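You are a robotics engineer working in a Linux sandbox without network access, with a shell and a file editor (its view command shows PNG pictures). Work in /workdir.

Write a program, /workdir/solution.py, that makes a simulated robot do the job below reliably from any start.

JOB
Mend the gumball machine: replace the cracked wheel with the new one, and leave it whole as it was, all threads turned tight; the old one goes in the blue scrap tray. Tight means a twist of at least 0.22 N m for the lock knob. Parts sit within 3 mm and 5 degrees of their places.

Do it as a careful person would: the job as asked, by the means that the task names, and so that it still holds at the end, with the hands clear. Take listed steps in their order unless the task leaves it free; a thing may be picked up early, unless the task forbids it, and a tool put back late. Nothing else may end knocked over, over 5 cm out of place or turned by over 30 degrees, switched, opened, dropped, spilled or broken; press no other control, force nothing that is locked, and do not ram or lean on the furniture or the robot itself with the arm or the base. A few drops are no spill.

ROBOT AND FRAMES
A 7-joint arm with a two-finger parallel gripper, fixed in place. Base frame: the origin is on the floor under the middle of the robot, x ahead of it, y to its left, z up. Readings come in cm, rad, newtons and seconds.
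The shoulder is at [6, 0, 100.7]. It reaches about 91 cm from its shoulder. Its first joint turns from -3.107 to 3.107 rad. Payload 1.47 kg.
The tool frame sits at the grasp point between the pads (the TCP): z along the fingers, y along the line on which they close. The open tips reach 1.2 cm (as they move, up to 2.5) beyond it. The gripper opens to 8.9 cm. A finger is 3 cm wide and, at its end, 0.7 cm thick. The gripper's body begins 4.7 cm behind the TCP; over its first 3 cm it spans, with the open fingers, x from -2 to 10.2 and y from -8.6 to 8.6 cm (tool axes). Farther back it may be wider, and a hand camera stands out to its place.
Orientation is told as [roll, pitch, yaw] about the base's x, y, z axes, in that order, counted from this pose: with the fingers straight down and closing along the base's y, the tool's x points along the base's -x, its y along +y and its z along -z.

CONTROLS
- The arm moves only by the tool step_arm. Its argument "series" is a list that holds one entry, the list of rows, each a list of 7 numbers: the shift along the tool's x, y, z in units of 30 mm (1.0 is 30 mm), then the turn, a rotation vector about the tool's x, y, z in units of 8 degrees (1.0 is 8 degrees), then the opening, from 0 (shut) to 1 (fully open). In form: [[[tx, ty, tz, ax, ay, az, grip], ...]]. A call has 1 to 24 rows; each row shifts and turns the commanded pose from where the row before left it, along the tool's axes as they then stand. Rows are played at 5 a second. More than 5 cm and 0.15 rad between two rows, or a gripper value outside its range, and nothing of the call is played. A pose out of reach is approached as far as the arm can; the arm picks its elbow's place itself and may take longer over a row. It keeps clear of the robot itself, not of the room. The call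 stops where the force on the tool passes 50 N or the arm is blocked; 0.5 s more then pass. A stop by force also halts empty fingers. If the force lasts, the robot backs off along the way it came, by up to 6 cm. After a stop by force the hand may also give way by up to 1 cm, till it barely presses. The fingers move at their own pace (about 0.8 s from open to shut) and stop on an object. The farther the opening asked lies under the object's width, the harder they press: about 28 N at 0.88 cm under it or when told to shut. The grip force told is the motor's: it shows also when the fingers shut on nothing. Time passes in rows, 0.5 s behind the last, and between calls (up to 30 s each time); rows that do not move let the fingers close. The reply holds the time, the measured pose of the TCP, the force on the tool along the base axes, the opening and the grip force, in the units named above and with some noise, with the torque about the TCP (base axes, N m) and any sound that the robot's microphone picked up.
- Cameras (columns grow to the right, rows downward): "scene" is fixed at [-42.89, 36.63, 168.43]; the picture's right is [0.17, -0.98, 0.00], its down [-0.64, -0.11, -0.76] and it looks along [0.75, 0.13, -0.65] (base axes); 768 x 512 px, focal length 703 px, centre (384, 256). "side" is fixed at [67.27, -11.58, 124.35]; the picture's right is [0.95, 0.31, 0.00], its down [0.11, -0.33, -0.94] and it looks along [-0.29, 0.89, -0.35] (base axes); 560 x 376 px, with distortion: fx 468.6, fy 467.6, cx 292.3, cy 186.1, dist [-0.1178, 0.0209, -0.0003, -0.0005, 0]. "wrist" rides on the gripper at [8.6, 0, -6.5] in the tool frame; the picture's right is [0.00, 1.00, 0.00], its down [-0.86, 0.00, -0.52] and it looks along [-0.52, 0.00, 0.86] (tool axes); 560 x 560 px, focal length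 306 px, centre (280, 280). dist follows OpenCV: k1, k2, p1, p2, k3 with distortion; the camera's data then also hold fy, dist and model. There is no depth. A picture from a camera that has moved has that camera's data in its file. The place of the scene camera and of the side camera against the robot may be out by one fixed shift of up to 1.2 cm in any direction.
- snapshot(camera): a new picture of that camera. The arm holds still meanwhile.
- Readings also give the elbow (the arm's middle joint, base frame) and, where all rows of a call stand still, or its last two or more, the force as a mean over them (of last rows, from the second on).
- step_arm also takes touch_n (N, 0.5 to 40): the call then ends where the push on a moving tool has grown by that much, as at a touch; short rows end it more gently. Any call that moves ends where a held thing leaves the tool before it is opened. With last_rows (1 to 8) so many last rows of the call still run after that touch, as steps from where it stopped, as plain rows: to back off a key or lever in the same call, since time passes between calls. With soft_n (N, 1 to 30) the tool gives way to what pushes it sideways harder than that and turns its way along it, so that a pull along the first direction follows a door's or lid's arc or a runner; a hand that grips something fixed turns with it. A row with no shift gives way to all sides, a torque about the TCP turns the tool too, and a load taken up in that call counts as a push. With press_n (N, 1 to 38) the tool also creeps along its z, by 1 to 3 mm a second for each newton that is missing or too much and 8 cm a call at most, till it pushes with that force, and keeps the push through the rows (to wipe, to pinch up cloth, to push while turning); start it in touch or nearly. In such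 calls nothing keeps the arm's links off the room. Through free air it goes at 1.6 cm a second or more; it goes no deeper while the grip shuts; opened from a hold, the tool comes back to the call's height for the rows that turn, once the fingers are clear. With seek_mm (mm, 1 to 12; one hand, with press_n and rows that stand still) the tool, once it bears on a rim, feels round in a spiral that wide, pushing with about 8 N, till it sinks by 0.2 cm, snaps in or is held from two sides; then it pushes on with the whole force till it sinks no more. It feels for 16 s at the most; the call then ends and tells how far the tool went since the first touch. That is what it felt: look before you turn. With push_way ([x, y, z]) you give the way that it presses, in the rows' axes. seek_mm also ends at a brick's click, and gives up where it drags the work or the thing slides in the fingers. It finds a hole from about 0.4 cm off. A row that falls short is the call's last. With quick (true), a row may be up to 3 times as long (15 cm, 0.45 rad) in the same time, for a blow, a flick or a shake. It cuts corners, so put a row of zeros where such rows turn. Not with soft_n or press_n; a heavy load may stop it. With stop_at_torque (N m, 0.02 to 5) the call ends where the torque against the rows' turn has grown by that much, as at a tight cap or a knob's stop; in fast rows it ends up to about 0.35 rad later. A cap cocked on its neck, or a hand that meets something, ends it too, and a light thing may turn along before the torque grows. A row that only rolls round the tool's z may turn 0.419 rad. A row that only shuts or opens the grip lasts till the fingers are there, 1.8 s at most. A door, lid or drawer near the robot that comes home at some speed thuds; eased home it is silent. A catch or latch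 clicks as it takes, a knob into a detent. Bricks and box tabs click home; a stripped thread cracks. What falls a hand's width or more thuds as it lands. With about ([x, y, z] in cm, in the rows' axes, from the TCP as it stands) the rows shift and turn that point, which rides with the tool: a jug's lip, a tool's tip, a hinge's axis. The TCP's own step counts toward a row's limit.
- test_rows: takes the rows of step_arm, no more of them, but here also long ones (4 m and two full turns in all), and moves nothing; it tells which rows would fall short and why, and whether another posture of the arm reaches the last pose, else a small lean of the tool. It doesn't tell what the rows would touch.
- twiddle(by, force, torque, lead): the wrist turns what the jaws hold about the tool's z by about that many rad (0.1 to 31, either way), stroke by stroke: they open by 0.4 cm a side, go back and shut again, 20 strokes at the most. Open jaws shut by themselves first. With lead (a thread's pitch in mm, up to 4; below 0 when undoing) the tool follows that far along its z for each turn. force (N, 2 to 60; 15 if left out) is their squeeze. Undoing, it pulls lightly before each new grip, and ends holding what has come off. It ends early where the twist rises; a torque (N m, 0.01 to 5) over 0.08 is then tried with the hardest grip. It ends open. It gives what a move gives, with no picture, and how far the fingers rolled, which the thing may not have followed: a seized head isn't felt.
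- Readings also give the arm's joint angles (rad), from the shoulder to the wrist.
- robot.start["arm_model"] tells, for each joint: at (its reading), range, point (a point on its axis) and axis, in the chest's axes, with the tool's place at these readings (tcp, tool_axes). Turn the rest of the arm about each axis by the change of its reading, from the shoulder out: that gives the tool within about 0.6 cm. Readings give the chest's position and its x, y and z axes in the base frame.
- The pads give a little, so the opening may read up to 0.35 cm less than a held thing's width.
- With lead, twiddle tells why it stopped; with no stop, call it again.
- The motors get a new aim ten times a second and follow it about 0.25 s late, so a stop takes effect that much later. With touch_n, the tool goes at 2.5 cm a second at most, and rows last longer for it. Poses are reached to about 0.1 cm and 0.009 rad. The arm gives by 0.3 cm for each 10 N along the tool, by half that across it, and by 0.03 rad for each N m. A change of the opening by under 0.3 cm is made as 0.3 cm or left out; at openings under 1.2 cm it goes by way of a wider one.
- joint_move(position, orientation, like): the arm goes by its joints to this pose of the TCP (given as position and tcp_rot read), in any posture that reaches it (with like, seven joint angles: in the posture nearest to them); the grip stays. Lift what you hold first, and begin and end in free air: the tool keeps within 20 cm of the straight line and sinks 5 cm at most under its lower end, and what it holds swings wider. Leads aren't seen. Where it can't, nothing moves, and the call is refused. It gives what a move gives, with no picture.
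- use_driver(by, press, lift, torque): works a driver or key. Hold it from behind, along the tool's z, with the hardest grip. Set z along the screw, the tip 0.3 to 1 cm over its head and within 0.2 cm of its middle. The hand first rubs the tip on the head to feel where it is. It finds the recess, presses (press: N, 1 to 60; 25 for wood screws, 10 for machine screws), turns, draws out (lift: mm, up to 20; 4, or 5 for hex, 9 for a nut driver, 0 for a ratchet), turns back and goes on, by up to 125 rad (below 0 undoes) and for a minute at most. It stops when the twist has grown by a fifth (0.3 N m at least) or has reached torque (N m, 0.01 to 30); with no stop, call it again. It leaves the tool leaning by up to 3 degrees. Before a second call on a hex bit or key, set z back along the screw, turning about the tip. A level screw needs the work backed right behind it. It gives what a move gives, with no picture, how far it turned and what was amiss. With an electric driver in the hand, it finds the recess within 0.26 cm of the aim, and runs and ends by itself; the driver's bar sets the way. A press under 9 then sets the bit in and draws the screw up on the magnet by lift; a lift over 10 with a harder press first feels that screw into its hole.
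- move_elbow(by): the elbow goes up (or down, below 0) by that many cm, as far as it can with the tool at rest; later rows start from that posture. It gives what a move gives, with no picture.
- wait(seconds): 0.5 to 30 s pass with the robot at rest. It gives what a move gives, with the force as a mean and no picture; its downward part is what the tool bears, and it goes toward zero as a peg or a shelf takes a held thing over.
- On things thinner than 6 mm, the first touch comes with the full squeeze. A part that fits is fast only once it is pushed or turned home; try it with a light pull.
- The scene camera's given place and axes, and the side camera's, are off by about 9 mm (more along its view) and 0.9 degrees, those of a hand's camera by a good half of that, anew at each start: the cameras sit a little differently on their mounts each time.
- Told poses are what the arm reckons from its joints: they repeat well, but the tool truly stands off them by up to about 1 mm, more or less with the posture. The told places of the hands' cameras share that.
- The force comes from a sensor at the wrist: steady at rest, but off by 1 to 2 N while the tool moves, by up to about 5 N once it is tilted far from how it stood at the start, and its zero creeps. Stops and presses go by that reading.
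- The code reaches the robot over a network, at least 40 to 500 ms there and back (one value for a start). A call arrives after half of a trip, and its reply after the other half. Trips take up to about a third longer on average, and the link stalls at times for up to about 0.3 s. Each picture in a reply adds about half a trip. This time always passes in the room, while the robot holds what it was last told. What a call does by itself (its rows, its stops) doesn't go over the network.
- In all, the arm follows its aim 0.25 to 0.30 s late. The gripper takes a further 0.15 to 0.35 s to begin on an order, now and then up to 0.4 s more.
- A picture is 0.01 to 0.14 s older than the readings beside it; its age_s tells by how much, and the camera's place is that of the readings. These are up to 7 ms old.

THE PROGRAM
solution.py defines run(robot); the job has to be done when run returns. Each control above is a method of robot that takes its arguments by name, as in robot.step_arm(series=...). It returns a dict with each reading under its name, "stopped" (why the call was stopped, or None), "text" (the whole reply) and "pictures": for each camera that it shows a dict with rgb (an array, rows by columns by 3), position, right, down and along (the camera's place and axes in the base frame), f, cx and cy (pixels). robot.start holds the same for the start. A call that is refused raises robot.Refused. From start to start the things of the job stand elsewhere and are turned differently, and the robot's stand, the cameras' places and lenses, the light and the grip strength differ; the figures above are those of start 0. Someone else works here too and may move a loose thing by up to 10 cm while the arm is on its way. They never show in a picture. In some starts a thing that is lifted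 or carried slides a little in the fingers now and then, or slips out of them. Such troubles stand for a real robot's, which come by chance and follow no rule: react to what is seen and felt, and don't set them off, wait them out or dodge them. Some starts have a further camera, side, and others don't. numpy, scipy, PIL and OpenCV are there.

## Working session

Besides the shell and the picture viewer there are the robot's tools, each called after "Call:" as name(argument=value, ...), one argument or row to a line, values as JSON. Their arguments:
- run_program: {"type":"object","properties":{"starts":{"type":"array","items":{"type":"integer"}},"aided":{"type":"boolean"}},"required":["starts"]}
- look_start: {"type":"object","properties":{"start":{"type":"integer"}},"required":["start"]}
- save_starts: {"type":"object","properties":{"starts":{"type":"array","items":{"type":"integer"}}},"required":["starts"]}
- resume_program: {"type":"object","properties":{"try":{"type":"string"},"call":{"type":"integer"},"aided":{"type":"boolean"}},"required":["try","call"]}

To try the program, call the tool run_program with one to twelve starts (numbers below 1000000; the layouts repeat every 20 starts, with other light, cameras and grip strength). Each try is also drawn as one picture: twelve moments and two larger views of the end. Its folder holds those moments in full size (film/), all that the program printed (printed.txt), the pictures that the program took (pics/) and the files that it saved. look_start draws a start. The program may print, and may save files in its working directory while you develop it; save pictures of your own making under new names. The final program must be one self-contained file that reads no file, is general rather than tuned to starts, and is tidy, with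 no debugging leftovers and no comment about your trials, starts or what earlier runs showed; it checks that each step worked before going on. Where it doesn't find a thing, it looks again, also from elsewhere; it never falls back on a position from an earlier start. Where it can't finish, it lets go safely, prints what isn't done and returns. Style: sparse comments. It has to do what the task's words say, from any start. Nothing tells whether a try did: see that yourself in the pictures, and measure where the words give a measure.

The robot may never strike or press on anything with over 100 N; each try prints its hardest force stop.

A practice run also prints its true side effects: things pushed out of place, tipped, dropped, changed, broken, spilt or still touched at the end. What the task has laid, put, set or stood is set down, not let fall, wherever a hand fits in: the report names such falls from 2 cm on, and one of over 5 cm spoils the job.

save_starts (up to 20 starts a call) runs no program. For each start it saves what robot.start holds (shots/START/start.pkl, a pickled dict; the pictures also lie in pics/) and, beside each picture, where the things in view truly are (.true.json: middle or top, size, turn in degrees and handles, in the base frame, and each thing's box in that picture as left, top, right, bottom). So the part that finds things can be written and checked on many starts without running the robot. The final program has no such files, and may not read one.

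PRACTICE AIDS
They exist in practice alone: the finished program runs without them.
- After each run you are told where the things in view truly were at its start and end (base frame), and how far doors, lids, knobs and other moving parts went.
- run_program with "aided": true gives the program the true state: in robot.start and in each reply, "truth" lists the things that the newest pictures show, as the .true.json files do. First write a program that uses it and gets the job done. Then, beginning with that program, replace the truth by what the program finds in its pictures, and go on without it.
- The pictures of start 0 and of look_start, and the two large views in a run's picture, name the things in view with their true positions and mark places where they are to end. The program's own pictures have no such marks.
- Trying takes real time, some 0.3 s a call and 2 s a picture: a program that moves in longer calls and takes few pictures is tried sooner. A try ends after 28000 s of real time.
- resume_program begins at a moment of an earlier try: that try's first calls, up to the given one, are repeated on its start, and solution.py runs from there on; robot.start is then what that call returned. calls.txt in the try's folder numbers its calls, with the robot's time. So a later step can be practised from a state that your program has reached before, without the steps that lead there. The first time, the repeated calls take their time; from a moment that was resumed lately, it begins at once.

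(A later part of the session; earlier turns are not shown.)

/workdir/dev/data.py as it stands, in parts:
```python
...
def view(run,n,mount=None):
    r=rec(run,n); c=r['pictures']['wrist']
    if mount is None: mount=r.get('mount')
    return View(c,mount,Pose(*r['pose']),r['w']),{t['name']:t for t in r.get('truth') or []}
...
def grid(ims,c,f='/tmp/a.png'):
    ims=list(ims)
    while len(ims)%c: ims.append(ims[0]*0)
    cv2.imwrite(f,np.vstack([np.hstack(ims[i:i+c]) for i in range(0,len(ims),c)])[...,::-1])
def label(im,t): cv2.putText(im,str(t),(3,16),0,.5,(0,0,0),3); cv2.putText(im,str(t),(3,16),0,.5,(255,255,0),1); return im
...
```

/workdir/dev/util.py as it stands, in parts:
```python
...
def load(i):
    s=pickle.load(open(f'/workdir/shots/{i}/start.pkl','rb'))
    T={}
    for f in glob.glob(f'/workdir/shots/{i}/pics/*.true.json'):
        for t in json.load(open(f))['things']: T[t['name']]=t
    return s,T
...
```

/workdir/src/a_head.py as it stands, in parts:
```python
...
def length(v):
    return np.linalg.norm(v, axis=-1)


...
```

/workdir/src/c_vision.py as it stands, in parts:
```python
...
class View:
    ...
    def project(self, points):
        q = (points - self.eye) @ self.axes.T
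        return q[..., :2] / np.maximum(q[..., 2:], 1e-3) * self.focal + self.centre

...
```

```bash
cd /workdir && cat src/c_vision.py && cat dev/tail.py dev/build.sh
```

```text
# ---------------------------------------------------------------- pictures

class View:
    """One picture with its camera; mount is the correction to the told place of the camera."""

    def __init__(self, picture, mount=None, hand=None, width=0.0):
        self.rgb = np.asarray(picture["rgb"])
        self.told = np.array(picture["position"], float)
        self.told_axes = np.array([picture[k] for k in ("right", "down", "along")], float)
        self.focal = float(picture["f"])
        self.centre = np.array([picture["cx"], picture["cy"]]) - 0.5
        self.hand, self.width = hand, width
        self.aim(np.zeros(6) if mount is None else mount)
        self.smooth = cv2.GaussianBlur(self.rgb.astype(np.float32), (0, 0), 0.8)
        gx, gy = (cv2.Sobel(self.smooth, cv2.CV_32F, *way) / 8 for way in ((1, 0), (0, 1)))
        xx, yy, xy = (gx * gx).mean(-1), (gy * gy).mean(-1), (gx * gy).mean(-1)
        self.steepness = np.sqrt(xx + yy)
        self.grain = max(0.5, float(np.percentile(np.r_[self.steepness[self.steepness > 0.03], 0], 35)))
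        # The cosine and sine of twice the edge's angle, weighted by how clear the edge is.
        self.edges = np.dstack([xx - yy, 2 * xy]) / (xx + yy + (2.5 * self.grain) ** 2)[..., None]

    def aim(self, mount):
        self.eye = self.told + mount[:3] @ self.told_axes
        self.axes = turn(mount[3:]) @ self.told_axes

    def project(self, points):
        q = (points - self.eye) @ self.axes.T
        return q[..., :2] / np.maximum(q[..., 2:], 1e-3) * self.focal + self.centre

    def sees(self, points):
        """Whether points are in the picture and not behind the fingers."""
        uv = self.project(points)
        rows, columns = self.rgb.shape[:2]
        ok = (uv > 3).all(-1) & (uv[..., 0] < columns - 4) & (uv[..., 1] < rows - 4)
        if self.hand is None:
            return ok
        to_hand = self.hand.inverse()
        eye = to_hand.carry(self.eye)
        way = to_hand.carry(points) - eye
        way[np.abs(way) < 1e-9] = 1e-9
        tip, half = fingertip(self.width), self.width / 2
        boxes = [((-2.5, -6, -9), (2.5, 6, -4.4))]
        for side in (-1, 1):
            for inner, outer, back, front in ((-0.15, 0.9, -2, 0.12), (-0.15, 1.3, -4, -0.8), (-1, 5, -9, -3.3)):
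                left, right = sorted((side * (half + inner), side * (half + outer)))
                boxes.append(((-1.65, left, tip + back), (1.65, right, tip + front)))
        for low, high in boxes:
            a, b = (low - eye) / way, (high - eye) / way
            enter, leave = np.minimum(a, b).max(-1), np.maximum(a, b).min(-1)
            ok &= ~((enter < leave) & (enter < 1) & (leave > 0))
        return ok

    def step_at(self, place):
        """What two pixels span at a place."""
        return 2 * length(place - self.eye) / self.focal

    def excess(self, channel):
        """By how much one colour outweighs the other two, from -1 to 1."""
        own, other = self.smooth[..., channel], np.delete(self.smooth, channel, -1).max(-1)
        return (own - other) / (own + other + 20)


def sample(image, uv):
    flat = np.clip(uv.reshape(-1, 2), -9, 9999).astype(np.float32)
    rows = np.pad(flat, ((0, 1024 - len(flat) % 1024), (0, 0))).reshape(-1, 1024, 2)
    out = cv2.remap(image, rows, None, cv2.INTER_LINEAR, borderMode=cv2.BORDER_REPLICATE)
    return out.reshape((-1,) + image.shape[2:])[:len(flat)].reshape(uv.shape[:-1] + image.shape[2:])


def hidden(points, eye, solids):
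    """Whether tubes round the z axis stand between points and the eye."""
    way = eye - points
    way[np.abs(way[:, 2]) < 1e-6, 2] = 1e-6
    nearest = -(points[:, :2] * way[:, :2]).sum(1) / ((way[:, :2] ** 2).sum(1) + 1e-9)
    behind = np.zeros(len(points), bool)
    for outer, inner, low, high in solids:
        a, b = (low + 0.02 - points[:, 2]) / way[:, 2], (high - 0.02 - points[:, 2]) / way[:, 2]
        a, b = np.maximum(np.minimum(a, b), 0), np.minimum(np.maximum(a, b), 1)
        radii = [length(points[:, :2] + t[:, None] * way[:, :2]) for t in (np.clip(nearest, a, b), a, b)]
        behind |= (a < b) & (radii[0] < outer - 0.04) & (np.maximum(radii[1], radii[2]) > inner)
    return behind


def outline(shape, eye, pitch):
    """Points and tangents of the edges of a shape that are visible from an eye in its frame."""
    points, tangents = [], []
    distance, facing = length(eye[:2]) + 1e-6, bearing(eye)

    def add_ring(middle, r, cosines=(-2, 2)):
        angles = np.linspace(0, 2 * np.pi, max(14, int(2 * np.pi * r / pitch)), endpoint=False)
        angles = facing + angles[(np.cos(angles) > min(cosines)) & (np.cos(angles) < max(cosines))]
        points.append(middle + r * radial(angles))
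        tangents.append(radial(angles + np.pi / 2))

    for r, z in shape.rims:
        add_ring(z * UP, r)
    if shape.holes:
        count, away, r, z = shape.holes
        for k in range(count):
            add_ring(away * radial(2 * np.pi * k / count) + z * UP, r)
    for profile in shape.profiles:
        slopes = [(r1 - r0) / (z1 - z0) for (r0, z0), (r1, z1) in zip(profile, profile[1:])]
        for (r, z), *sides in zip(profile[1:], slopes, slopes[1:]):
            add_ring(z * UP, r, [(r + slope * (eye[2] - z)) / distance for slope in sides])
        for (r0, z0), (r1, z1), slope in zip(profile, profile[1:], slopes):
            cosine = (r0 + slope * (eye[2] - z0)) / distance
            if abs(cosine) < 1:
                count = max(1, round(np.hypot(r1 - r0, z1 - z0) / pitch))
                t = (np.arange(count)[:, None] + 0.5) / count
                for out in radial(facing + np.arccos(cosine) * np.array([-1, 1])):
                    points.append((r0 + (r1 - r0) * t) * out + (z0 + (z1 - z0) * t) * UP)
                    tangents.append(np.tile(unit(slope * out + UP), (count, 1)))
    points, tangents = np.concatenate(points), np.concatenate(tangents)
    seen = ~hidden(points, eye, shape.solids)
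    return points[seen], tangents[seen]


def edges_in(view, shape, pose, pitch=0.2):
    """A posed shape's visible edge points, their pixels and normals, and a count to weigh them against."""
    points, tangents = outline(shape, pose.inverse().carry(view.eye), pitch)
    seen = view.sees(pose.carry(points))
    count = max(seen.sum(), 0.7 * len(seen))
    points, tangents = points[seen], tangents[seen]
    uv = view.project(pose.carry(points))
    along = unit(view.project(pose.carry(points + 0.01 * tangents)) - uv)
    return points, uv, along[:, ::-1] * (1, -1), count


def agreement(view, uv, normals):
    edges = sample(view.edges, uv)
    nx, ny = normals[..., 0], normals[..., 1]
    return edges[..., 0] * (nx * nx - ny * ny) + edges[..., 1] * 2 * nx * ny


def nearest_edges(view, uv, normals, reach):
    """The offset along each normal to the likeliest edge, and how far that can be trusted."""
    steps = np.arange(-reach - 1, reach + 1.01, 0.5)
    line = sample(view.smooth, uv[:, None] + steps[None, :, None] * normals[:, None])
    slope = np.sqrt(((line[:, 2:] - line[:, :-2]) ** 2).mean(-1))
    left, mid, right, steps = slope[:, :-2], slope[:, 1:-1], slope[:, 2:], steps[2:-2]
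    clear = mid ** 2 / (mid ** 2 + (3 * view.grain) ** 2) * (mid / (mid.max(1, keepdims=True) + 1e-6)) ** 0.3
    merit = np.where((mid >= left) & (mid > right), clear * np.exp(-0.5 * (steps / (0.7 * reach)) ** 2), 0)
    rows, best = np.arange(len(uv)), merit.argmax(1)
    left, mid, right = left[rows, best], mid[rows, best], right[rows, best]
    offset = steps[best] + 0.25 * np.clip((left - right) / np.minimum(left - 2 * mid + right, -1e-6), -1, 1)
    trust = np.clip(agreement(view, uv + offset[:, None] * normals, normals), 0, 1)
    return offset, trust * (merit[rows, best] > 0)


# The ways in which a fit may move a pose: each row is a likely shift and turn.
FLAT = np.diag([3, 3, 0, 0, 0, 0.5])[[0, 1, 5]]
UPRIGHT = np.diag([3, 3, 3, 0, 0, 0.5])[[0, 1, 2, 5]]
FREE = np.diag([1, 1, 1, 0.1, 0.1, 0.5])
MOUNT_SPREAD = np.array([0.5, 0.5, 0.5, 0.008, 0.008, 0.008])


def fit(views, shape, pose, freedom=FLAT, reaches=(3, 3, 2, 2, 1.5, 1.5), mount=None):
    """Pull a pose, and the camera's mount if one is given, onto the edges in some pictures."""
    own = len(freedom)
    total = np.r_[np.zeros(own), [] if mount is None else mount / MOUNT_SPREAD]
    for reach in reaches:
        normal, right = np.eye(len(total)), -total
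        for view in views:
            points, uv, normals, _ = edges_in(view, shape, pose)
            if len(points) < 8:
                continue
            offset, trust = nearest_edges(view, uv, normals, reach)
            nudged = [view.project(pose.moved(1e-4 * way).carry(points)) for way in freedom]
            if mount is not None:
                for way in np.diag(MOUNT_SPREAD):
                    view.aim(mount + 1e-4 * way)
                    nudged.append(view.project(pose.carry(points)))
            slopes = ((np.array(nudged) - uv) * normals).sum(-1) / 1e-4
            weight = 0.5 * trust / (1 + (offset / (0.4 * reach)) ** 2) ** 2
            normal += (slopes * weight) @ slopes.T
            right += slopes @ (weight * offset)
        step = np.linalg.solve(normal, right)
        pose, total = pose.moved(step[:own] @ freedom), total + step
        if mount is not None:
            mount[:] = total[own:] * MOUNT_SPREAD
            for view in views:
                view.aim(mount)
    pose.score = rate(views, shape, pose)
    return pose


def rate(views, shape, pose):
    """The share of a posed shape's visible edges that the pictures bear out."""
    good, total = 0.0, 5.0
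    for view in views:
        _, uv, normals, count = edges_in(view, shape, pose)
        total += count
        if len(uv) >= 8:
            offset, trust = nearest_edges(view, uv, normals, 2)
            good += (trust * np.exp(-0.5 * offset ** 2)).sum()
    return float(good / total)


def best_of(poses):
    return max(poses, key=lambda pose: pose.score)


def with_holes(view, shape, pose, freedom):
    """Turn a pose about its own axis till the holes match."""
    if not shape.holes:
        return pose
    holes = Shape([], [], shape.solids, shape.holes)
    turned = [Pose(pose.place, pose.axes @ turn(angle * UP))
              for angle in np.linspace(-np.pi, np.pi, 36, endpoint=False) / shape.holes[0]]
    return fit([view], shape, max(turned, key=lambda pose: rate([view], holes, pose)), freedom)


def search(view, shape, places, freedom=FLAT, axes=None, tries=4):
    """The pose that fits a shape best, starting from the likeliest of many places."""
    axes = np.eye(3) if axes is None else axes
    if not len(places):
        return Pose(np.zeros(3))
    plain, scores = shape.plain(), np.zeros(len(places))
    tiles = np.floor((places - places.min(0)) / 5) @ (1, 1e3, 1e6)
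    for tile in np.unique(tiles):
        group = np.flatnonzero(tiles == tile)
        points, _, normals, count = edges_in(view, plain, Pose(places[group].mean(0), axes), 0.4)
        if len(points) >= 8:
            uv = view.project(places[group, None] + points @ axes.T)
            scores[group] = agreement(view, uv, normals).sum(1) / (count + 5)
    poses = []
    for _ in range(tries):
        place = places[scores.argmax()]
        scores[length(places - place) < 2.5 * view.step_at(place)] = -1
        poses.append(fit([view], plain, Pose(place, axes), freedom))
    return with_holes(view, shape, best_of(poses), freedom)


def search_near(view, shape, middle, radius, rise=0.0):
    places = lattice(middle, radius, view.step_at(middle), rise)
    return search(view, shape, places, UPRIGHT if rise else FLAT)


def find_machine(view, shape, tables, step):
    """Search the whole picture, at the places where both sides of the lid would show red."""
    red = cv2.dilate((view.excess(0) > 0.2).astype(np.float32), np.ones((7, 7)))
    floor, likely = lattice(SHOULDER * (1, 1, 0), 85, step), []
    for table in tables:
        places = floor + table * UP
        for aside, height in ((2.2, 17.2), (-2.2, 17.2)):
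            marks = places + aside * view.axes[0] + height * UP
            places = places[sample(red, view.project(marks)) > 0.5]
        likely.append(places[view.sees(places + 9 * UP)])
    return search(view, shape, np.concatenate(likely), UPRIGHT if len(tables) > 1 else FLAT, tries=6)


def calibrate(views, sightings, shape, mount):
    """Find the camera's mount, and the pose of a shape, from sightings of it in several pictures."""
    marks = np.array([[4, 0, 0], [-4, 0, 0], [0, 4, RIM], [0, -4, RIM], [0, 0, ROD_TOP]], float)
    pixels = [view.project(pose.place + marks @ righting(pose.axes[:, 2])) for view, pose in zip(views, sightings)]

    def misfit(x):
        for view in views:
            view.aim(x[3:])
        misses = [(view.project(x[:3] + marks) - uv).ravel() for view, uv in zip(views, pixels)]
        return np.concatenate(misses + [x[3:] / MOUNT_SPREAD])

    x = least_squares(misfit, np.r_[sightings[-1].place, mount], loss="soft_l1", x_scale="jac").x
    misfit(x)
    mount[:] = x[3:]
    return fit(views, shape, Pose(x[:3]), UPRIGHT, (3, 3, 2, 2, 2, 1.5, 1.5, 1.5), mount)


def find_tray(view, table, near, radius):
    """The pose of a blue patch of the tray's size that lies wholly in the picture, or None."""
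    step, count = 0.25, int(radius / 0.25) + 40
    across = np.arange(-count, count + 1) * step
    cells = np.stack(np.meshgrid(near[0] + across, near[1] + across, [table]), -1)[:, :, 0]
    blue = (view.excess(2) > 0.09).astype(np.uint8)
    patches = np.zeros_like(blue)
    cv2.fillPoly(patches, cv2.findContours(blue, cv2.RETR_EXTERNAL, cv2.CHAIN_APPROX_SIMPLE)[0], 1)
    inside = sample(patches, view.project(cells + 0.3 * UP)) & sample(patches, view.project(cells + 2.0 * UP))
    trays = []
    for contour in cv2.findContours(inside, cv2.RETR_EXTERNAL, cv2.CHAIN_APPROX_SIMPLE)[0]:
        middle, size, angle = cv2.minAreaRect(contour)
        short, long = sorted(np.array(size) * step)
        tray = Pose(cells[0, 0] + np.r_[middle, 0] * step, turn(np.radians(angle) * UP))
        tray.score = cv2.contourArea(contour) * step ** 2 / (short * long + 1)
        if 9.5 < short and long < 14 and tray.score > 0.75 and view.sees(tray.place + 6 * radial(np.arange(6.0))).all():
            trays.append(tray)
    return best_of(trays) if trays else None




# ---- development logging
import pickle as _pk, functools as _ft, time as _time
np.set_printoptions(precision=2, suppress=True, linewidth=200)
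class _D: n=0; truth={}; t=0; depth=0; job=None; first={}
def _tp(name):
    t=_D.truth.get(name)
    if not t: return None
    c=np.array(t.get('centre',t.get('top')),float)
    if 'foot_top_z' in t: c[2]=t['foot_top_z'][0]
    if name=='machine body': y=np.radians(t['yaw']); c[:2]+=0.5*np.array([-np.sin(y),np.cos(y)])
    return c
_N={'lid':'globe lid','globe':'clear globe'}
def _err(name,pose):
    name=_N.get(name,name); c=_tp(name)
    if pose is None: return 'None'
    s='%s sc %.2f yaw %.0f lean %.1f'%(pose.place,pose.score,np.degrees(pose.yaw),np.degrees(pose.lean))
    return s if c is None else s+' ERR %s (true yaw %s tilt %s)'%(pose.place-c,_D.truth[name].get('yaw'),_D.truth[name].get('tilt'))
def _p(*a):
    with open('log.txt','a') as f: print('%4.0f'%_D.t,' '*_D.depth,*a,file=f)
def _tr(r):
    if r.get('truth'): _D.truth.update({t['name']:t for t in r['truth']})
_note=Arm.note
def note(s,r):
    _note(s,r); _D.t=r['time']; _tr(r)
    snd=[l for l in r['text'].split('\n') if 'sound' in l.lower() or 'heard' in l.lower()]
    if r['stopped'] or snd or np.abs(s.force).max()>4: _p('  >',r['position'],'F',r['contact_force'],'w',r['width'],(r['stopped'] or '')[:150],*snd)
Arm.note=note
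def look(s):
    s.rest(); r=s.robot.snapshot(camera='wrist'); _tr(r)
    ok,jpg=cv2.imencode('.png',np.asarray(r['pictures']['wrist']['rgb']))
    j=_D.job
    _pk.dump(dict(pictures={'wrist':{**r['pictures']['wrist'],'rgb':None}},png=jpg,pose=(s.pose.place,s.pose.axes),w=s.width,mount=s.mount.copy(),truth=r.get('truth'),
        held=j.held and (j.held.name,j.hold.place,j.hold.axes),machine=j.machine and j.machine.place),open('s%03d.pkl'%_D.n,'wb')); _p('  look s%d'%_D.n,s.pose.place,'j',np.round(s.joints,1)); _D.n+=1
    return View(r['pictures']['wrist'],s.mount,s.pose,s.width)
Arm.look=look
def _wrap(cls,name,before=None,after=None):
    f=getattr(cls,name,None)
    if f is None: return
    def g(s,*a,**k):
        if cls is Job: _D.job=s
        if before: _p(name,before(s,*a))
        _D.depth+=1
        try: r=f(s,*a,**k)
        finally: _D.depth-=1
        if after: _p(name,'->',after(s,r,*a))
        return r
    setattr(cls,name,g)
for _n in ('take','lay_aside','scrap','put_on','unscrew','thread','recover'): _wrap(Job,_n,lambda s,p,*a:p.name)
_wrap(Job,'hunt',lambda s,n,*a:n)
_wrap(Job,'tighten',lambda s:'')
_wrap(Job,'mend',lambda s:'')
_wrap(Job,'survey',None,lambda s,r:'%s mount %s'%(_err('machine body',s.machine),np.r_[s.arm.mount[:3],s.arm.mount[3:]*100]))
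_wrap(Job,'note_machine',None,lambda s,r,v:'%s %s'%(r,_err('machine body',s.machine)))
_wrap(Job,'note_part',None,lambda s,r,v,p,*a:'%s %s %s'%(r,p.name,_err(p.name,p.pose)))
_wrap(Job,'note_tray',None,lambda s,r,v:'%s %s'%(r,_err('blue scrap tray',s.tray)))
def _hold(s,r,v):
    p=s.arm.pose@s.hold; p.score=rate([v],s.held.shape,p); return 'hold %s %s'%(s.hold.place,_err(s.held.name,p))
_wrap(Job,'note_hold',None,_hold)
_wrap(Job,'see_seated',None,lambda s,r,v,p:'%s %s'%(p.name,_err(p.name,r)))
_wrap(Job,'grasp',None,lambda s,r,p:'%s w %s F %s hold %s'%(r,s.arm.width,s.arm.force,s.hold and s.hold.place))
_wrap(Job,'plan_spots',None,lambda s,r:{p.name:(v[0][:2].round(0).tolist(),round(np.degrees(v[1]))) for p,v in r.items()})
_wrap(Job,'release',lambda s:'%s F %s'%(_err(s.held.name,s.arm.pose@s.hold),s.arm.force))
_wrap(Arm,'feel_for_hole',lambda s:s.pose.place,lambda s,r:s.pose.place)
_wrap(Arm,'use',None,lambda s,r,c:'%s %s %s w %s knob %s'%(c,s.pose.place,np.round(s.joints,1),s.width,_err('lock knob',s.pose)))
_roll=Arm.roll
def roll(s,a,w):
    _roll(s,a,w)
    if s.opening==0: _p('  roll %.2f twist %.2f'%(a,s.twist),_D.truth.get('lock knob',{}).get('yaw'),_D.truth.get('machine body',{}).get('yaw'))
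Arm.roll=roll
_fin=Table.finish
def finish(s,c):
    _fin(s,c); _pk.dump((s.middle,s.bare,s.margins,s.walls,c),open('table.pkl','wb'))
Table.finish=finish
#!/bin/bash
# build.sh [extra dev files]: no argument = final form
cd /workdir; cat src/[a-z]_*.py "$@" > solution.py; python3 -m py_compile solution.py && wc -l solution.py
```

```bash
cd /workdir && ls runs/022_start10 | head -20 && wc runs/022_start10/log.txt && tail -45 runs/022_start10/log.txt | cut -c1-260
```

```text
calls.txt
film
film.png
log.txt
pics
printed.txt
s000.pkl
s001.pkl
s002.pkl
s003.pkl
s004.pkl
s005.pkl
s006.pkl
s007.pkl
s008.pkl
s009.pkl
s010.pkl
s011.pkl
s012.pkl
s013.pkl
  243  4472 23322 runs/022_start10/log.txt
 778      roll 0.07 twist 0.07 -178.0 -79.0
 779      roll 0.07 twist 0.12 -179.0 -79.0
 780      roll 0.07 twist 0.18 -179.0 -79.0
 780      roll 0.07 twist 0.21 -180.0 -79.0
 781      roll 0.07 twist 0.30 180.0 -79.0
 782      roll 0.07 twist 0.31 178.0 -79.0
 783      roll 0.07 twist 0.31 177.0 -79.0
 784      > [45.73, 54.0, 94.5] F [-4.2, 1.0, 1.4] w 2.65 
 784      roll 0.07 twist 0.25 176.0 -80.0
 785      > [45.93, 54.12, 94.51] F [-1.1, 4.9, 1.1] w 2.65 
 785      roll 0.07 twist 0.11 172.0 -83.0
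 786      > [46.18, 53.98, 94.54] F [2.5, 5.1, 0.9] w 2.65 
 786      roll 0.07 twist 0.03 168.0 -87.0
 786      > [46.41, 53.87, 94.53] F [4.3, 3.2, 0.6] w 2.65 
 786      roll 0.07 twist 0.03 164.0 -91.0
 791      > [46.18, 54.0, 94.61] F [3.9, 4.1, 0.7] w 4.45 
 793      > [45.98, 54.16, 95.34] F [2.2, 5.2, 3.0] w 2.65 
 798      > [45.91, 54.18, 95.17] F [1.3, 5.0, 1.1] w 0.0 
 798      roll 1.60 twist 0.00 91.0 -164.0
 799      > [45.99, 54.15, 95.18] F [2.2, 5.1, 1.1] w 0.0 
 799      roll 0.07 twist 0.01 91.0 -164.0
 800      > [46.11, 54.09, 95.19] F [2.6, 4.7, 0.9] w 0.0 
 800      roll 0.07 twist 0.01 91.0 -164.0
 801      > [46.15, 54.06, 95.17] F [4.0, 4.2, 1.4] w 0.0 
 801      roll 0.07 twist 0.02 91.0 -164.0
 802      > [46.26, 54.02, 95.21] F [4.1, 4.4, 1.3] w 0.0 
 802      roll 0.07 twist 0.02 91.0 -164.0
 803      > [46.27, 53.97, 95.19] F [4.6, 3.4, 1.3] w 0.0 
 803      roll 0.07 twist 0.04 91.0 -164.0
 804      > [46.41, 54.02, 95.18] F [4.5, 3.2, -0.7] w 0.0 stopped in row 1: the held thing left the tool; the commanded pose is now the measured one
 804      roll 0.07 twist 0.04 91.0 -164.0
 805      > [46.45, 53.98, 95.19] F [4.9, 2.8, -0.2] w 0.0 
 805      roll 0.07 twist 0.04 91.0 -164.0
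 806      > [46.47, 53.92, 95.21] F [5.0, 2.7, 0.1] w 0.0 
 806      roll 0.07 twist 0.05 91.0 -164.0
 807      > [46.57, 53.94, 95.21] F [5.2, 1.4, 0.3] w 0.0 
 807      roll 0.07 twist 0.06 91.0 -163.0
 808      > [46.55, 53.92, 95.24] F [5.8, 1.5, 0.1] w 0.0 
 808      roll 0.07 twist 0.06 92.0 -163.0
 808      > [46.64, 53.86, 95.26] F [5.8, 1.6, 0.6] w 0.0 
 808      roll 0.07 twist 0.06 92.0 -163.0
 809      > [46.53, 53.96, 95.29] F [5.0, 2.3, 0.5] w 0.0 
 809      roll 0.07 twist 0.04 92.0 -163.0
 814      > [45.83, 54.15, 95.5] F [-5.3, 1.2, 4.2] w 4.41 
 815      > [45.46, 54.02, 95.34] F [-6.9, 0.4, 10.3] w 4.45 
```

```bash
cd /workdir && grep -n "tighten" runs/022_start10/log.txt; awk '/ tighten/{f=1} f' runs/022_start10/log.txt | head -32 | cut -c1-300; grep -n -A14 "put_on lock" runs/022_start10/log.txt | cut -c1-250; grep -A22 " unscrew" runs/022_start10/log.txt | cut -c1-250
```

```text
189: 619   tighten 
 619   tighten 
 663    use -> twiddle [45.95 53.79 95.54] [ 1.   0.8 -0.2  0.9  0.1  1.4  2.5] w 3.94 knob [45.95 53.79 95.54] sc 0.00 yaw 142 lean 178.9 ERR [-0.05 -0.01  2.74] (true yaw -159.0 tilt 0)
 710    use -> twiddle [45.9  53.83 95.45] [ 1.   0.8 -0.2  0.9  0.2  1.4  2.7] w 3.94 knob [45.9  53.83 95.45] sc 0.00 yaw -65 lean 179.5 ERR [-0.1   0.03  2.85] (true yaw 147.0 tilt 0)
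 764       > [45.96, 53.73, 95.34] F [0.6, -0.9, 1.2] w 4.06 the twist at the wrist rose to the torque asked for
 764    use -> twiddle [45.96 53.73 95.34] [ 0.9  0.8  0.1  0.9 -0.1  1.4  0.6] w 4.06 knob [45.96 53.73 95.34] sc 0.00 yaw -97 lean 179.7 ERR [-0.04 -0.07  2.94] (true yaw -133.0 tilt 0)
 776      > [45.88, 54.21, 94.52] F [0.5, 5.5, 1.0] w 2.65 
 776      roll 1.60 twist 0.08 -170.0 -71.0
 777      > [46.13, 54.07, 94.52] F [3.0, 4.5, 1.1] w 2.65 
 777      roll 0.07 twist 0.03 -174.0 -75.0
 778      > [46.3, 53.87, 94.49] F [4.7, 1.1, 0.5] w 2.65 
 778      roll 0.07 twist 0.07 -178.0 -79.0
 779      roll 0.07 twist 0.12 -179.0 -79.0
 780      roll 0.07 twist 0.18 -179.0 -79.0
 780      roll 0.07 twist 0.21 -180.0 -79.0
 781      roll 0.07 twist 0.30 180.0 -79.0
 782      roll 0.07 twist 0.31 178.0 -79.0
 783      roll 0.07 twist 0.31 177.0 -79.0
 784      > [45.73, 54.0, 94.5] F [-4.2, 1.0, 1.4] w 2.65 
 784      roll 0.07 twist 0.25 176.0 -80.0
 785      > [45.93, 54.12, 94.51] F [-1.1, 4.9, 1.1] w 2.65 
 785      roll 0.07 twist 0.11 172.0 -83.0
 786      > [46.18, 53.98, 94.54] F [2.5, 5.1, 0.9] w 2.65 
 786      roll 0.07 twist 0.03 168.0 -87.0
 786      > [46.41, 53.87, 94.53] F [4.3, 3.2, 0.6] w 2.65 
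 786      roll 0.07 twist 0.03 164.0 -91.0
 791      > [46.18, 54.0, 94.61] F [3.9, 4.1, 0.7] w 4.45 
 793      > [45.98, 54.16, 95.34] F [2.2, 5.2, 3.0] w 2.65 
 798      > [45.91, 54.18, 95.17] F [1.3, 5.0, 1.1] w 0.0 
 798      roll 1.60 twist 0.00 91.0 -164.0
 799      > [45.99, 54.15, 95.18] F [2.2, 5.1, 1.1] w 0.0 
 799      roll 0.07 twist 0.01 91.0 -164.0
 800      > [46.11, 54.09, 95.19] F [2.6, 4.7, 0.9] w 0.0 
174: 592   put_on lock knob
175- 597      look s47 [46.06 53.82 97.3 ] j [ 0.7  0.7  0.4  1.2 -0.3  1.2 -1.4]
176- 597    note_machine -> True [46.09 53.82 73.91] sc 0.64 yaw -0 lean 0.0 ERR [ 0.14  0.07 -0.09] (true yaw -45.0 tilt 0)
177- 597    note_hold -> hold [ 1.65 -0.    3.45] [45.04 55.19 93.88] sc 0.29 yaw -85 lean 24.9 ERR [-1.06  1.09 -0.52] (true yaw -111.0 tilt 7)
178- 597    thread lock knob
179- 600       look s48 [46.21 53.83 98.18] j [ 0.9  0.7  0.3  1.1 -0.6  1.3 -1.2]
180- 600     note_hold -> hold [0.26 0.   2.64] [47.1  53.66 95.69] sc 0.31 yaw -91 lean 23.7 ERR [ 0.3  -0.04  0.59] (true yaw -113.0 tilt 25)
181- 604       > [46.12, 53.68, 95.96] F [0.2, -0.5, 1.0] w 2.65 stopped in row 8: the force on the tool changed by as much as was asked; the commanded pose now lies on the row's line, as far along as the tool got
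182- 607       look s49 [46.27 53.67 96.97] j [ 0.7  0.7  0.4  1.2 -0.3  1.2 -1.4]
183- 607     note_hold -> hold [0.26 0.01 2.57] [46.31 54.06 94.42] sc 0.26 yaw -89 lean 6.7 ERR [0.01 0.16 0.32] (true yaw -106.0 tilt 8)
184- 610       > [46.31, 53.63, 96.09] F [0.5, -0.2, 0.9] w 2.65 stopped in row 6: the force on the tool changed by as much as was asked; the commanded pose now lies on the row's line, as far along as the tool got
185- 610     feel_for_hole [46.31 53.63 96.09]
186- 617        > [46.04, 53.68, 95.68] F [-0.1, -0.8, 0.9] w 2.65 stopped in row 4: it sank and bears again, or is held from two sides; the commanded pose is now the measured one
187- 617     feel_for_hole -> [46.04 53.68 95.68]
188- 619      > [46.04, 53.68, 95.68] F [0.6, -0.4, 1.5] w 2.65 stopped in row 6: the force on the tool changed by as much as was asked; the commanded pose now lies on the row's line, as far along as the tool got
  27   unscrew lock knob
  32      look s7 [ 46.04  53.84 100.01] j [ 1.   0.6 -0.1  1.2  0.   1.2 -1.6]
  32    note_machine -> True [46.1  53.8  73.91] sc 0.71 yaw -0 lean 0.0 ERR [ 0.15  0.04 -0.09] (true yaw -45.0 tilt 0)
 100    use -> twiddle [45.96 53.75 95.26] [ 0.7  0.8  0.5  0.9 -0.3  1.4 -2.4] w 4.1 knob [45.96 53.75 95.26] sc 0.00 yaw -85 lean 179.2 ERR [-0.04  0.05  2.66] (true yaw 8.0 tilt 0)
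 104    grasp -> True w 2.69 F [-2.1 -3.1  0.7] hold [0.03 0.   2.73]
 105      > [46.05, 53.69, 95.26] F [-2.2, -3.5, 0.1] w 2.69 stopped in row 6: the force on the tool changed by as much as was asked; the commanded pose now lies on the row's line, as far along as the tool got
 173    use -> twiddle [45.88 53.71 95.48] [ 0.7  0.8  0.5  0.9 -0.4  1.5 -2.3] w 4.13 knob [45.88 53.71 95.48] sc 0.00 yaw -46 lean 179.2 ERR [-0.12  0.01  2.68] (true yaw 61.0 tilt 0)
 177    grasp -> True w 2.69 F [-2.6 -3.8  1.5] hold [-0.    0.    2.81]
 179      > [46.03, 53.71, 95.53] F [-1.8, -2.9, 0.6] w 2.69 stopped in row 6: the force on the tool changed by as much as was asked; the commanded pose now lies on the row's line, as far along as the tool got
 228       > [45.98, 53.77, 96.23] F [-0.1, -0.1, -0.1] w 2.65 it has come off its thread and is still held
 228    use -> twiddle [45.98 53.77 96.23] [ 0.6  0.9  0.6  0.9 -0.5  1.5 -2.8] w 2.65 knob [45.98 53.77 96.23] sc 0.00 yaw -48 lean 179.4 ERR [-0.02 -0.03  2.73] (true yaw -39.0 tilt 0)
 229    grasp -> True w 2.65 F [-0.1  0.  -0.2] hold [-0.13 -0.    3.32]
 233   lay_aside lock knob
 233    plan_spots -> {'globe': ([14.0, 78.0], 70), 'baffle plate': ([42.0, 71.0], 20), 'lid': ([33.0, 55.0], 30), 'lock knob': ([28.0, 62.0], -20)}
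 239      look s8 [27.96 61.84 81.75] j [ 0.9  0.8  0.5  1.3 -0.4  1.1 -1.4]
 239    note_hold -> hold [0.37 0.   2.22] [27.6  62.   79.53] sc 0.28 yaw -63 lean 20.5 ERR [-0.3   0.1   0.43] (true yaw -101.0 tilt 0)
 243      > [29.12, 61.44, 76.9] F [-0.4, 0.0, 0.6] w 2.65 stopped in row 9: the force on the tool changed by as much as was asked; the commanded pose now lies on the row's line, as far along as the tool got
 244      > [29.12, 61.44, 76.9] F [-0.6, 0.2, 0.7] w 2.65 stopped in row 3: the force on the tool changed by as much as was asked; the commanded pose now lies on the row's line, as far along as the tool got
 246      > [29.12, 61.43, 76.9] F [-0.7, 0.1, 0.9] w 2.65 stopped in row 3: the force on the tool changed by as much as was asked; the commanded pose now lies on the row's line, as far along as the tool got
 247    plan_spots -> {'globe': ([14.0, 78.0], 70), 'baffle plate': ([42.0, 71.0], 20), 'lid': ([33.0, 55.0], 30), 'lock knob': ([47.0, 39.0], -40)}
 256      look s9 [48.02 38.06 80.35] j [ 0.1  0.7  0.6  1.7 -0.   0.9 -1.8]
 256    note_hold -> hold [-0.57  0.03  2.62] [47.75 38.37 77.7 ] sc 0.63 yaw -87 lean 16.0 ERR [ 0.15 -0.13  0.4 ] (true yaw -121.0 tilt 21)
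 260      > [47.9, 37.95, 76.97] F [-0.7, -0.5, 1.2] w 2.65 stopped in row 10: the force on the tool changed by as much as was asked; the commanded pose now lies on the row's line, as far along as the tool got
```

View /workdir/runs/022_start10/film.png

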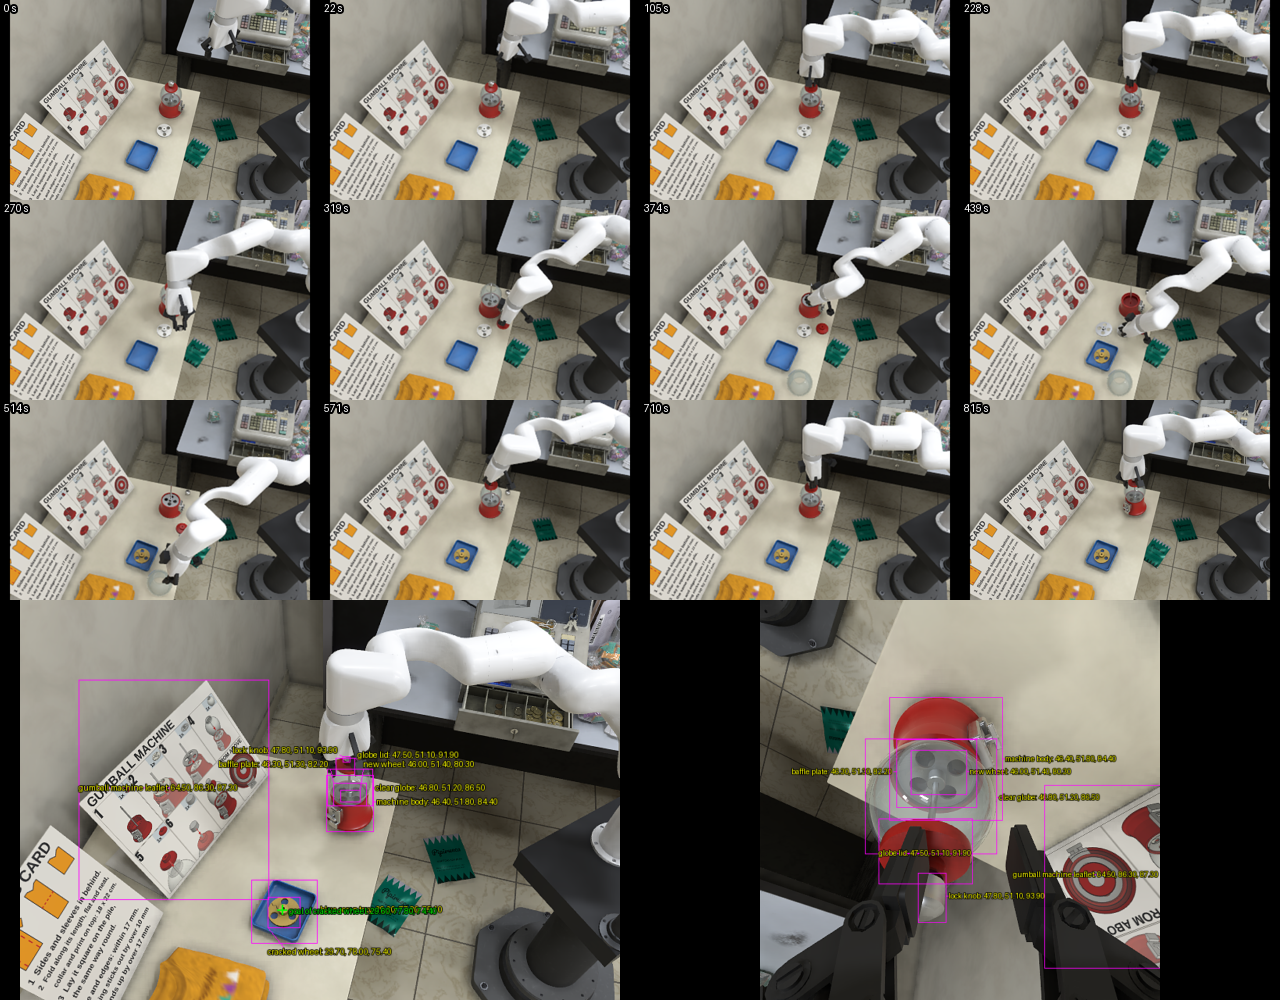

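```bash
cd /workdir && cat dev/data.py dev/ms.py && python3 -c "
import pickle
for r,n in (('022_start10',8),('022_start10',47),('022_start6',48)):
    d=pickle.load(open(f'runs/{r}/s{n:03d}.pkl','rb'))
    print([t for t in d['truth'] if t['name']=='lock knob'])
"; grep -n "lock knob" runs/022_start6/log.txt | cut -c1-200 | head -20
```

```text
import sys,glob,pickle,importlib,time,numpy as np,cv2
exec(compile(''.join(open(f).read() for f in sorted(glob.glob('/workdir/src/[a-z]_*.py'))),'sol','exec'),globals())
np.set_printoptions(precision=2,suppress=True,linewidth=170)
def rdir(run):
    a,_,b=str(run).partition('_'); return glob.glob(f'/workdir/runs/{int(a):03d}_*'+(f'start{b}' if b else ''))[0]
def rec(run,n):
    r=pickle.load(open(f'{rdir(run)}/s{n:03d}.pkl','rb'))
    if 'png' in r: r['pictures']['wrist']['rgb']=cv2.imdecode(r['png'],1)
    return r
def view(run,n,mount=None):
    r=rec(run,n); c=r['pictures']['wrist']
    if mount is None: mount=r.get('mount')
    return View(c,mount,Pose(*r['pose']),r['w']),{t['name']:t for t in r.get('truth') or []}
def overlay(v,shape,pose,size=450,pad=12,color=(0,255,0)):
    _,uv,n,_=edges_in(v,shape,pose)
    if len(uv)==0: return cv2.resize(v.rgb,(size,size))
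    lo,hi=uv.min(0)-pad,uv.max(0)+pad; c=(lo+hi)/2; k=size/(hi-lo).max()
    M=np.array([[k,0,size/2-k*c[0]],[0,k,size/2-k*c[1]]]); im=cv2.warpAffine(v.rgb,M,(size,size),flags=cv2.INTER_CUBIC)
    for p in uv@M[:,:2].T+M[:,2]: cv2.circle(im,(int(p[0]*8),int(p[1]*8)),7,color,-1,cv2.LINE_AA,3)
    return im
def grid(ims,c,f='/tmp/a.png'):
    ims=list(ims)
    while len(ims)%c: ims.append(ims[0]*0)
    cv2.imwrite(f,np.vstack([np.hstack(ims[i:i+c]) for i in range(0,len(ims),c)])[...,::-1])
def label(im,t): cv2.putText(im,str(t),(3,16),0,.5,(0,0,0),3); cv2.putText(im,str(t),(3,16),0,.5,(255,255,0),1); return im
def tplace(t):
    c=np.array(t.get('centre',t.get('top')),float)
    if 'foot_top_z' in t: c[2]=t['foot_top_z'][0]
    if t['name']=='machine body': y=np.radians(t['yaw']); c[:2]+=0.5*np.array([-np.sin(y),np.cos(y)])
    return c
import sys; sys.path.insert(0,'/workdir/dev')
from data import *
# ms.py cols size run:n run:a-b ...
c=int(sys.argv[1]); sz=int(sys.argv[2]); ims=[]
for a in sys.argv[3:]:
    run,ns=a.split(':')
    for q in ns.split(','):
        lo,hi=(q.split('-')*2)[:2] if '-' in q else (q,q)
        for n in range(int(lo),int(hi)+1):
            try: im=rec(run,n)['pictures']['wrist']['rgb']
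            except FileNotFoundError: continue
            ims.append(label(cv2.resize(im,(sz,sz),interpolation=cv2.INTER_AREA if sz<560 else cv2.INTER_CUBIC),f'{run}:{n}'))
grid(ims,c)
[{'name': 'lock knob', 'centre': [27.9, 61.9, 80.1], 'size': [2.7, 2.7, 2.0], 'yaw': -101.0, 'tilt': 0, 'foot_top_z': [79.1, 81.1]}]
[{'name': 'lock knob', 'centre': [46.1, 54.1, 95.6], 'size': [2.7, 2.7, 2.0], 'yaw': -111.0, 'tilt': 7, 'foot_top_z': [94.4, 96.8]}]
[{'name': 'lock knob', 'centre': [35.4, 43.0, 95.5], 'size': [2.7, 2.7, 2.0], 'yaw': -121.0, 'tilt': 1, 'foot_top_z': [94.5, 96.5]}]
13:  32   unscrew lock knob
34: 468   lay_aside lock knob
35: 468    plan_spots -> {'globe': ([41.0, 58.0], 20), 'baffle plate': ([33.0, 68.0], 20), 'lid': ([22.0, 48.0], 30), 'lock knob': ([16.0, 55.0], -20)}
41: 486    note_part -> True lock knob [16.31 55.19 73.95] sc 0.62 yaw -59 lean 0.0 ERR [-0.09 -0.01 -0.05] (true yaw -105.0 tilt 0)
177: 850   take lock knob
179: 854    note_part -> True lock knob [16.31 55.18 73.95] sc 0.58 yaw -59 lean 0.0 ERR [-0.09 -0.02 -0.05] (true yaw -105.0 tilt 0)
181: 857    note_part -> True lock knob [16.31 55.21 73.95] sc 0.64 yaw -59 lean 0.0 ERR [-0.09  0.01 -0.05] (true yaw -105.0 tilt 0)
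183: 864   put_on lock knob
187: 870    thread lock knob
```

```bash
cd /workdir && grep -n "look s" runs/022_start6/log.txt | sed -n '8,12p;45,52p' | cut -c1-120; grep -n "look s" runs/022_start10/log.txt | sed -n '8,12p;44,52p' | cut -c1-120; cat > /tmp/k.py <<'E'
import sys; sys.path.insert(0,'/workdir/dev')
from data import *
ims=[]
for run,n in (('22_10',7),('22_10',8),('22_10',9),('22_10',10),('22_10',46),('22_10',47),('22_6',8),('22_6',9),('22_6',47),('22_6',48),('22_6',49),('22_6',46)):
    v,t=view(run,n); k=t['lock knob']; c=np.array(k['centre'])
    uv=v.project(c); z=length(c-v.eye); half=2.6*306/z; s=320/(2*half)
    M=np.array([[s,0,160-s*uv[0]],[0,s,160-s*uv[1]]])
    ims.append(label(cv2.warpAffine(v.rgb,M,(320,320),flags=cv2.INTER_CUBIC),f'{run}:{n} t{k["tilt"]}'))
grid(ims,4)
E
python3 /tmp/k.py
```

```text
14:  38      look s7 [35.29 43.19 99.99] j [ 1.2  0.2 -0.3  1.8  0.   1.2 -1.6]
36: 475      look s8 [16.24 55.1  82.25] j [ 0.8  0.6  0.6  1.8 -0.4  0.9 -1.1]
40: 486      look s9 [16.35 55.1  81.67] j [ 0.8  0.6  0.6  1.8 -0.4  0.9 -1.1]
43: 492      look s10 [33.03 42.46 99.99] j [ 0.4 -0.1  0.7  2.1 -0.2  1.  -2.3]
48: 508      look s11 [22.27 48.17 82.52] j [ 0.6  0.3  0.7  2.2 -0.7  0.6 -1.8]
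166: 818       look s44 [35.15 43.04 98.42] j [ 0.3  0.   0.7  2.  -0.2  0.9 -2.3]
174: 850      look s45 [ 32.99  42.47 100.02] j [ 0.4 -0.1  0.7  2.1 -0.2  0.9 -2.3]
178: 854      look s46 [16.27 55.1  88.92] j [ 0.8  0.5  0.7  1.8 -0.4  1.  -1.2]
180: 857      look s47 [16.24 55.14 81.21] j [ 0.8  0.6  0.7  1.8 -0.5  0.9 -1.1]
184: 870      look s48 [35.28 43.12 97.2 ] j [ 0.4  0.2  0.7  1.8 -0.1  1.2 -1.4]
188: 873       look s49 [34.67 43.65 97.75] j [ 0.4  0.2  0.7  1.8 -0.2  1.2 -1.3]
14:  32      look s7 [ 46.04  53.84 100.01] j [ 1.   0.6 -0.1  1.2  0.   1.2 -1.6]
27: 239      look s8 [27.96 61.84 81.75] j [ 0.9  0.8  0.5  1.3 -0.4  1.1 -1.4]
33: 256      look s9 [48.02 38.06 80.35] j [ 0.1  0.7  0.6  1.7 -0.   0.9 -1.8]
39: 273      look s10 [24.91 62.3  80.86] j [ 0.6  1.   0.8  1.4  0.   1.  -1.7]
45: 290      look s11 [50.97 40.14 80.86] j [ 0.1  1.   0.7  1.3  0.   1.3 -2. ]
161: 565       look s43 [45.82 53.73 98.84] j [ 0.6  0.6  0.5  1.4 -0.6  1.1 -2.1]
165: 580      look s44 [ 43.82  53.31 100.  ] j [ 0.6  0.5  0.5  1.3 -0.5  1.2 -2.1]
169: 584      look s45 [49.87 41.08 88.94] j [ 0.4  0.5  0.4  1.6 -0.2  1.1 -1.7]
171: 587      look s46 [49.88 41.09 81.18] j [ 0.4  0.7  0.4  1.6 -0.3  0.9 -1.7]
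175: 597      look s47 [46.06 53.82 97.3 ] j [ 0.7  0.7  0.4  1.2 -0.3  1.2 -1.4]
179: 600       look s48 [46.21 53.83 98.18] j [ 0.9  0.7  0.3  1.1 -0.6  1.3 -1.2]
182: 607       look s49 [46.27 53.67 96.97] j [ 0.7  0.7  0.4  1.2 -0.3  1.2 -1.4]
```

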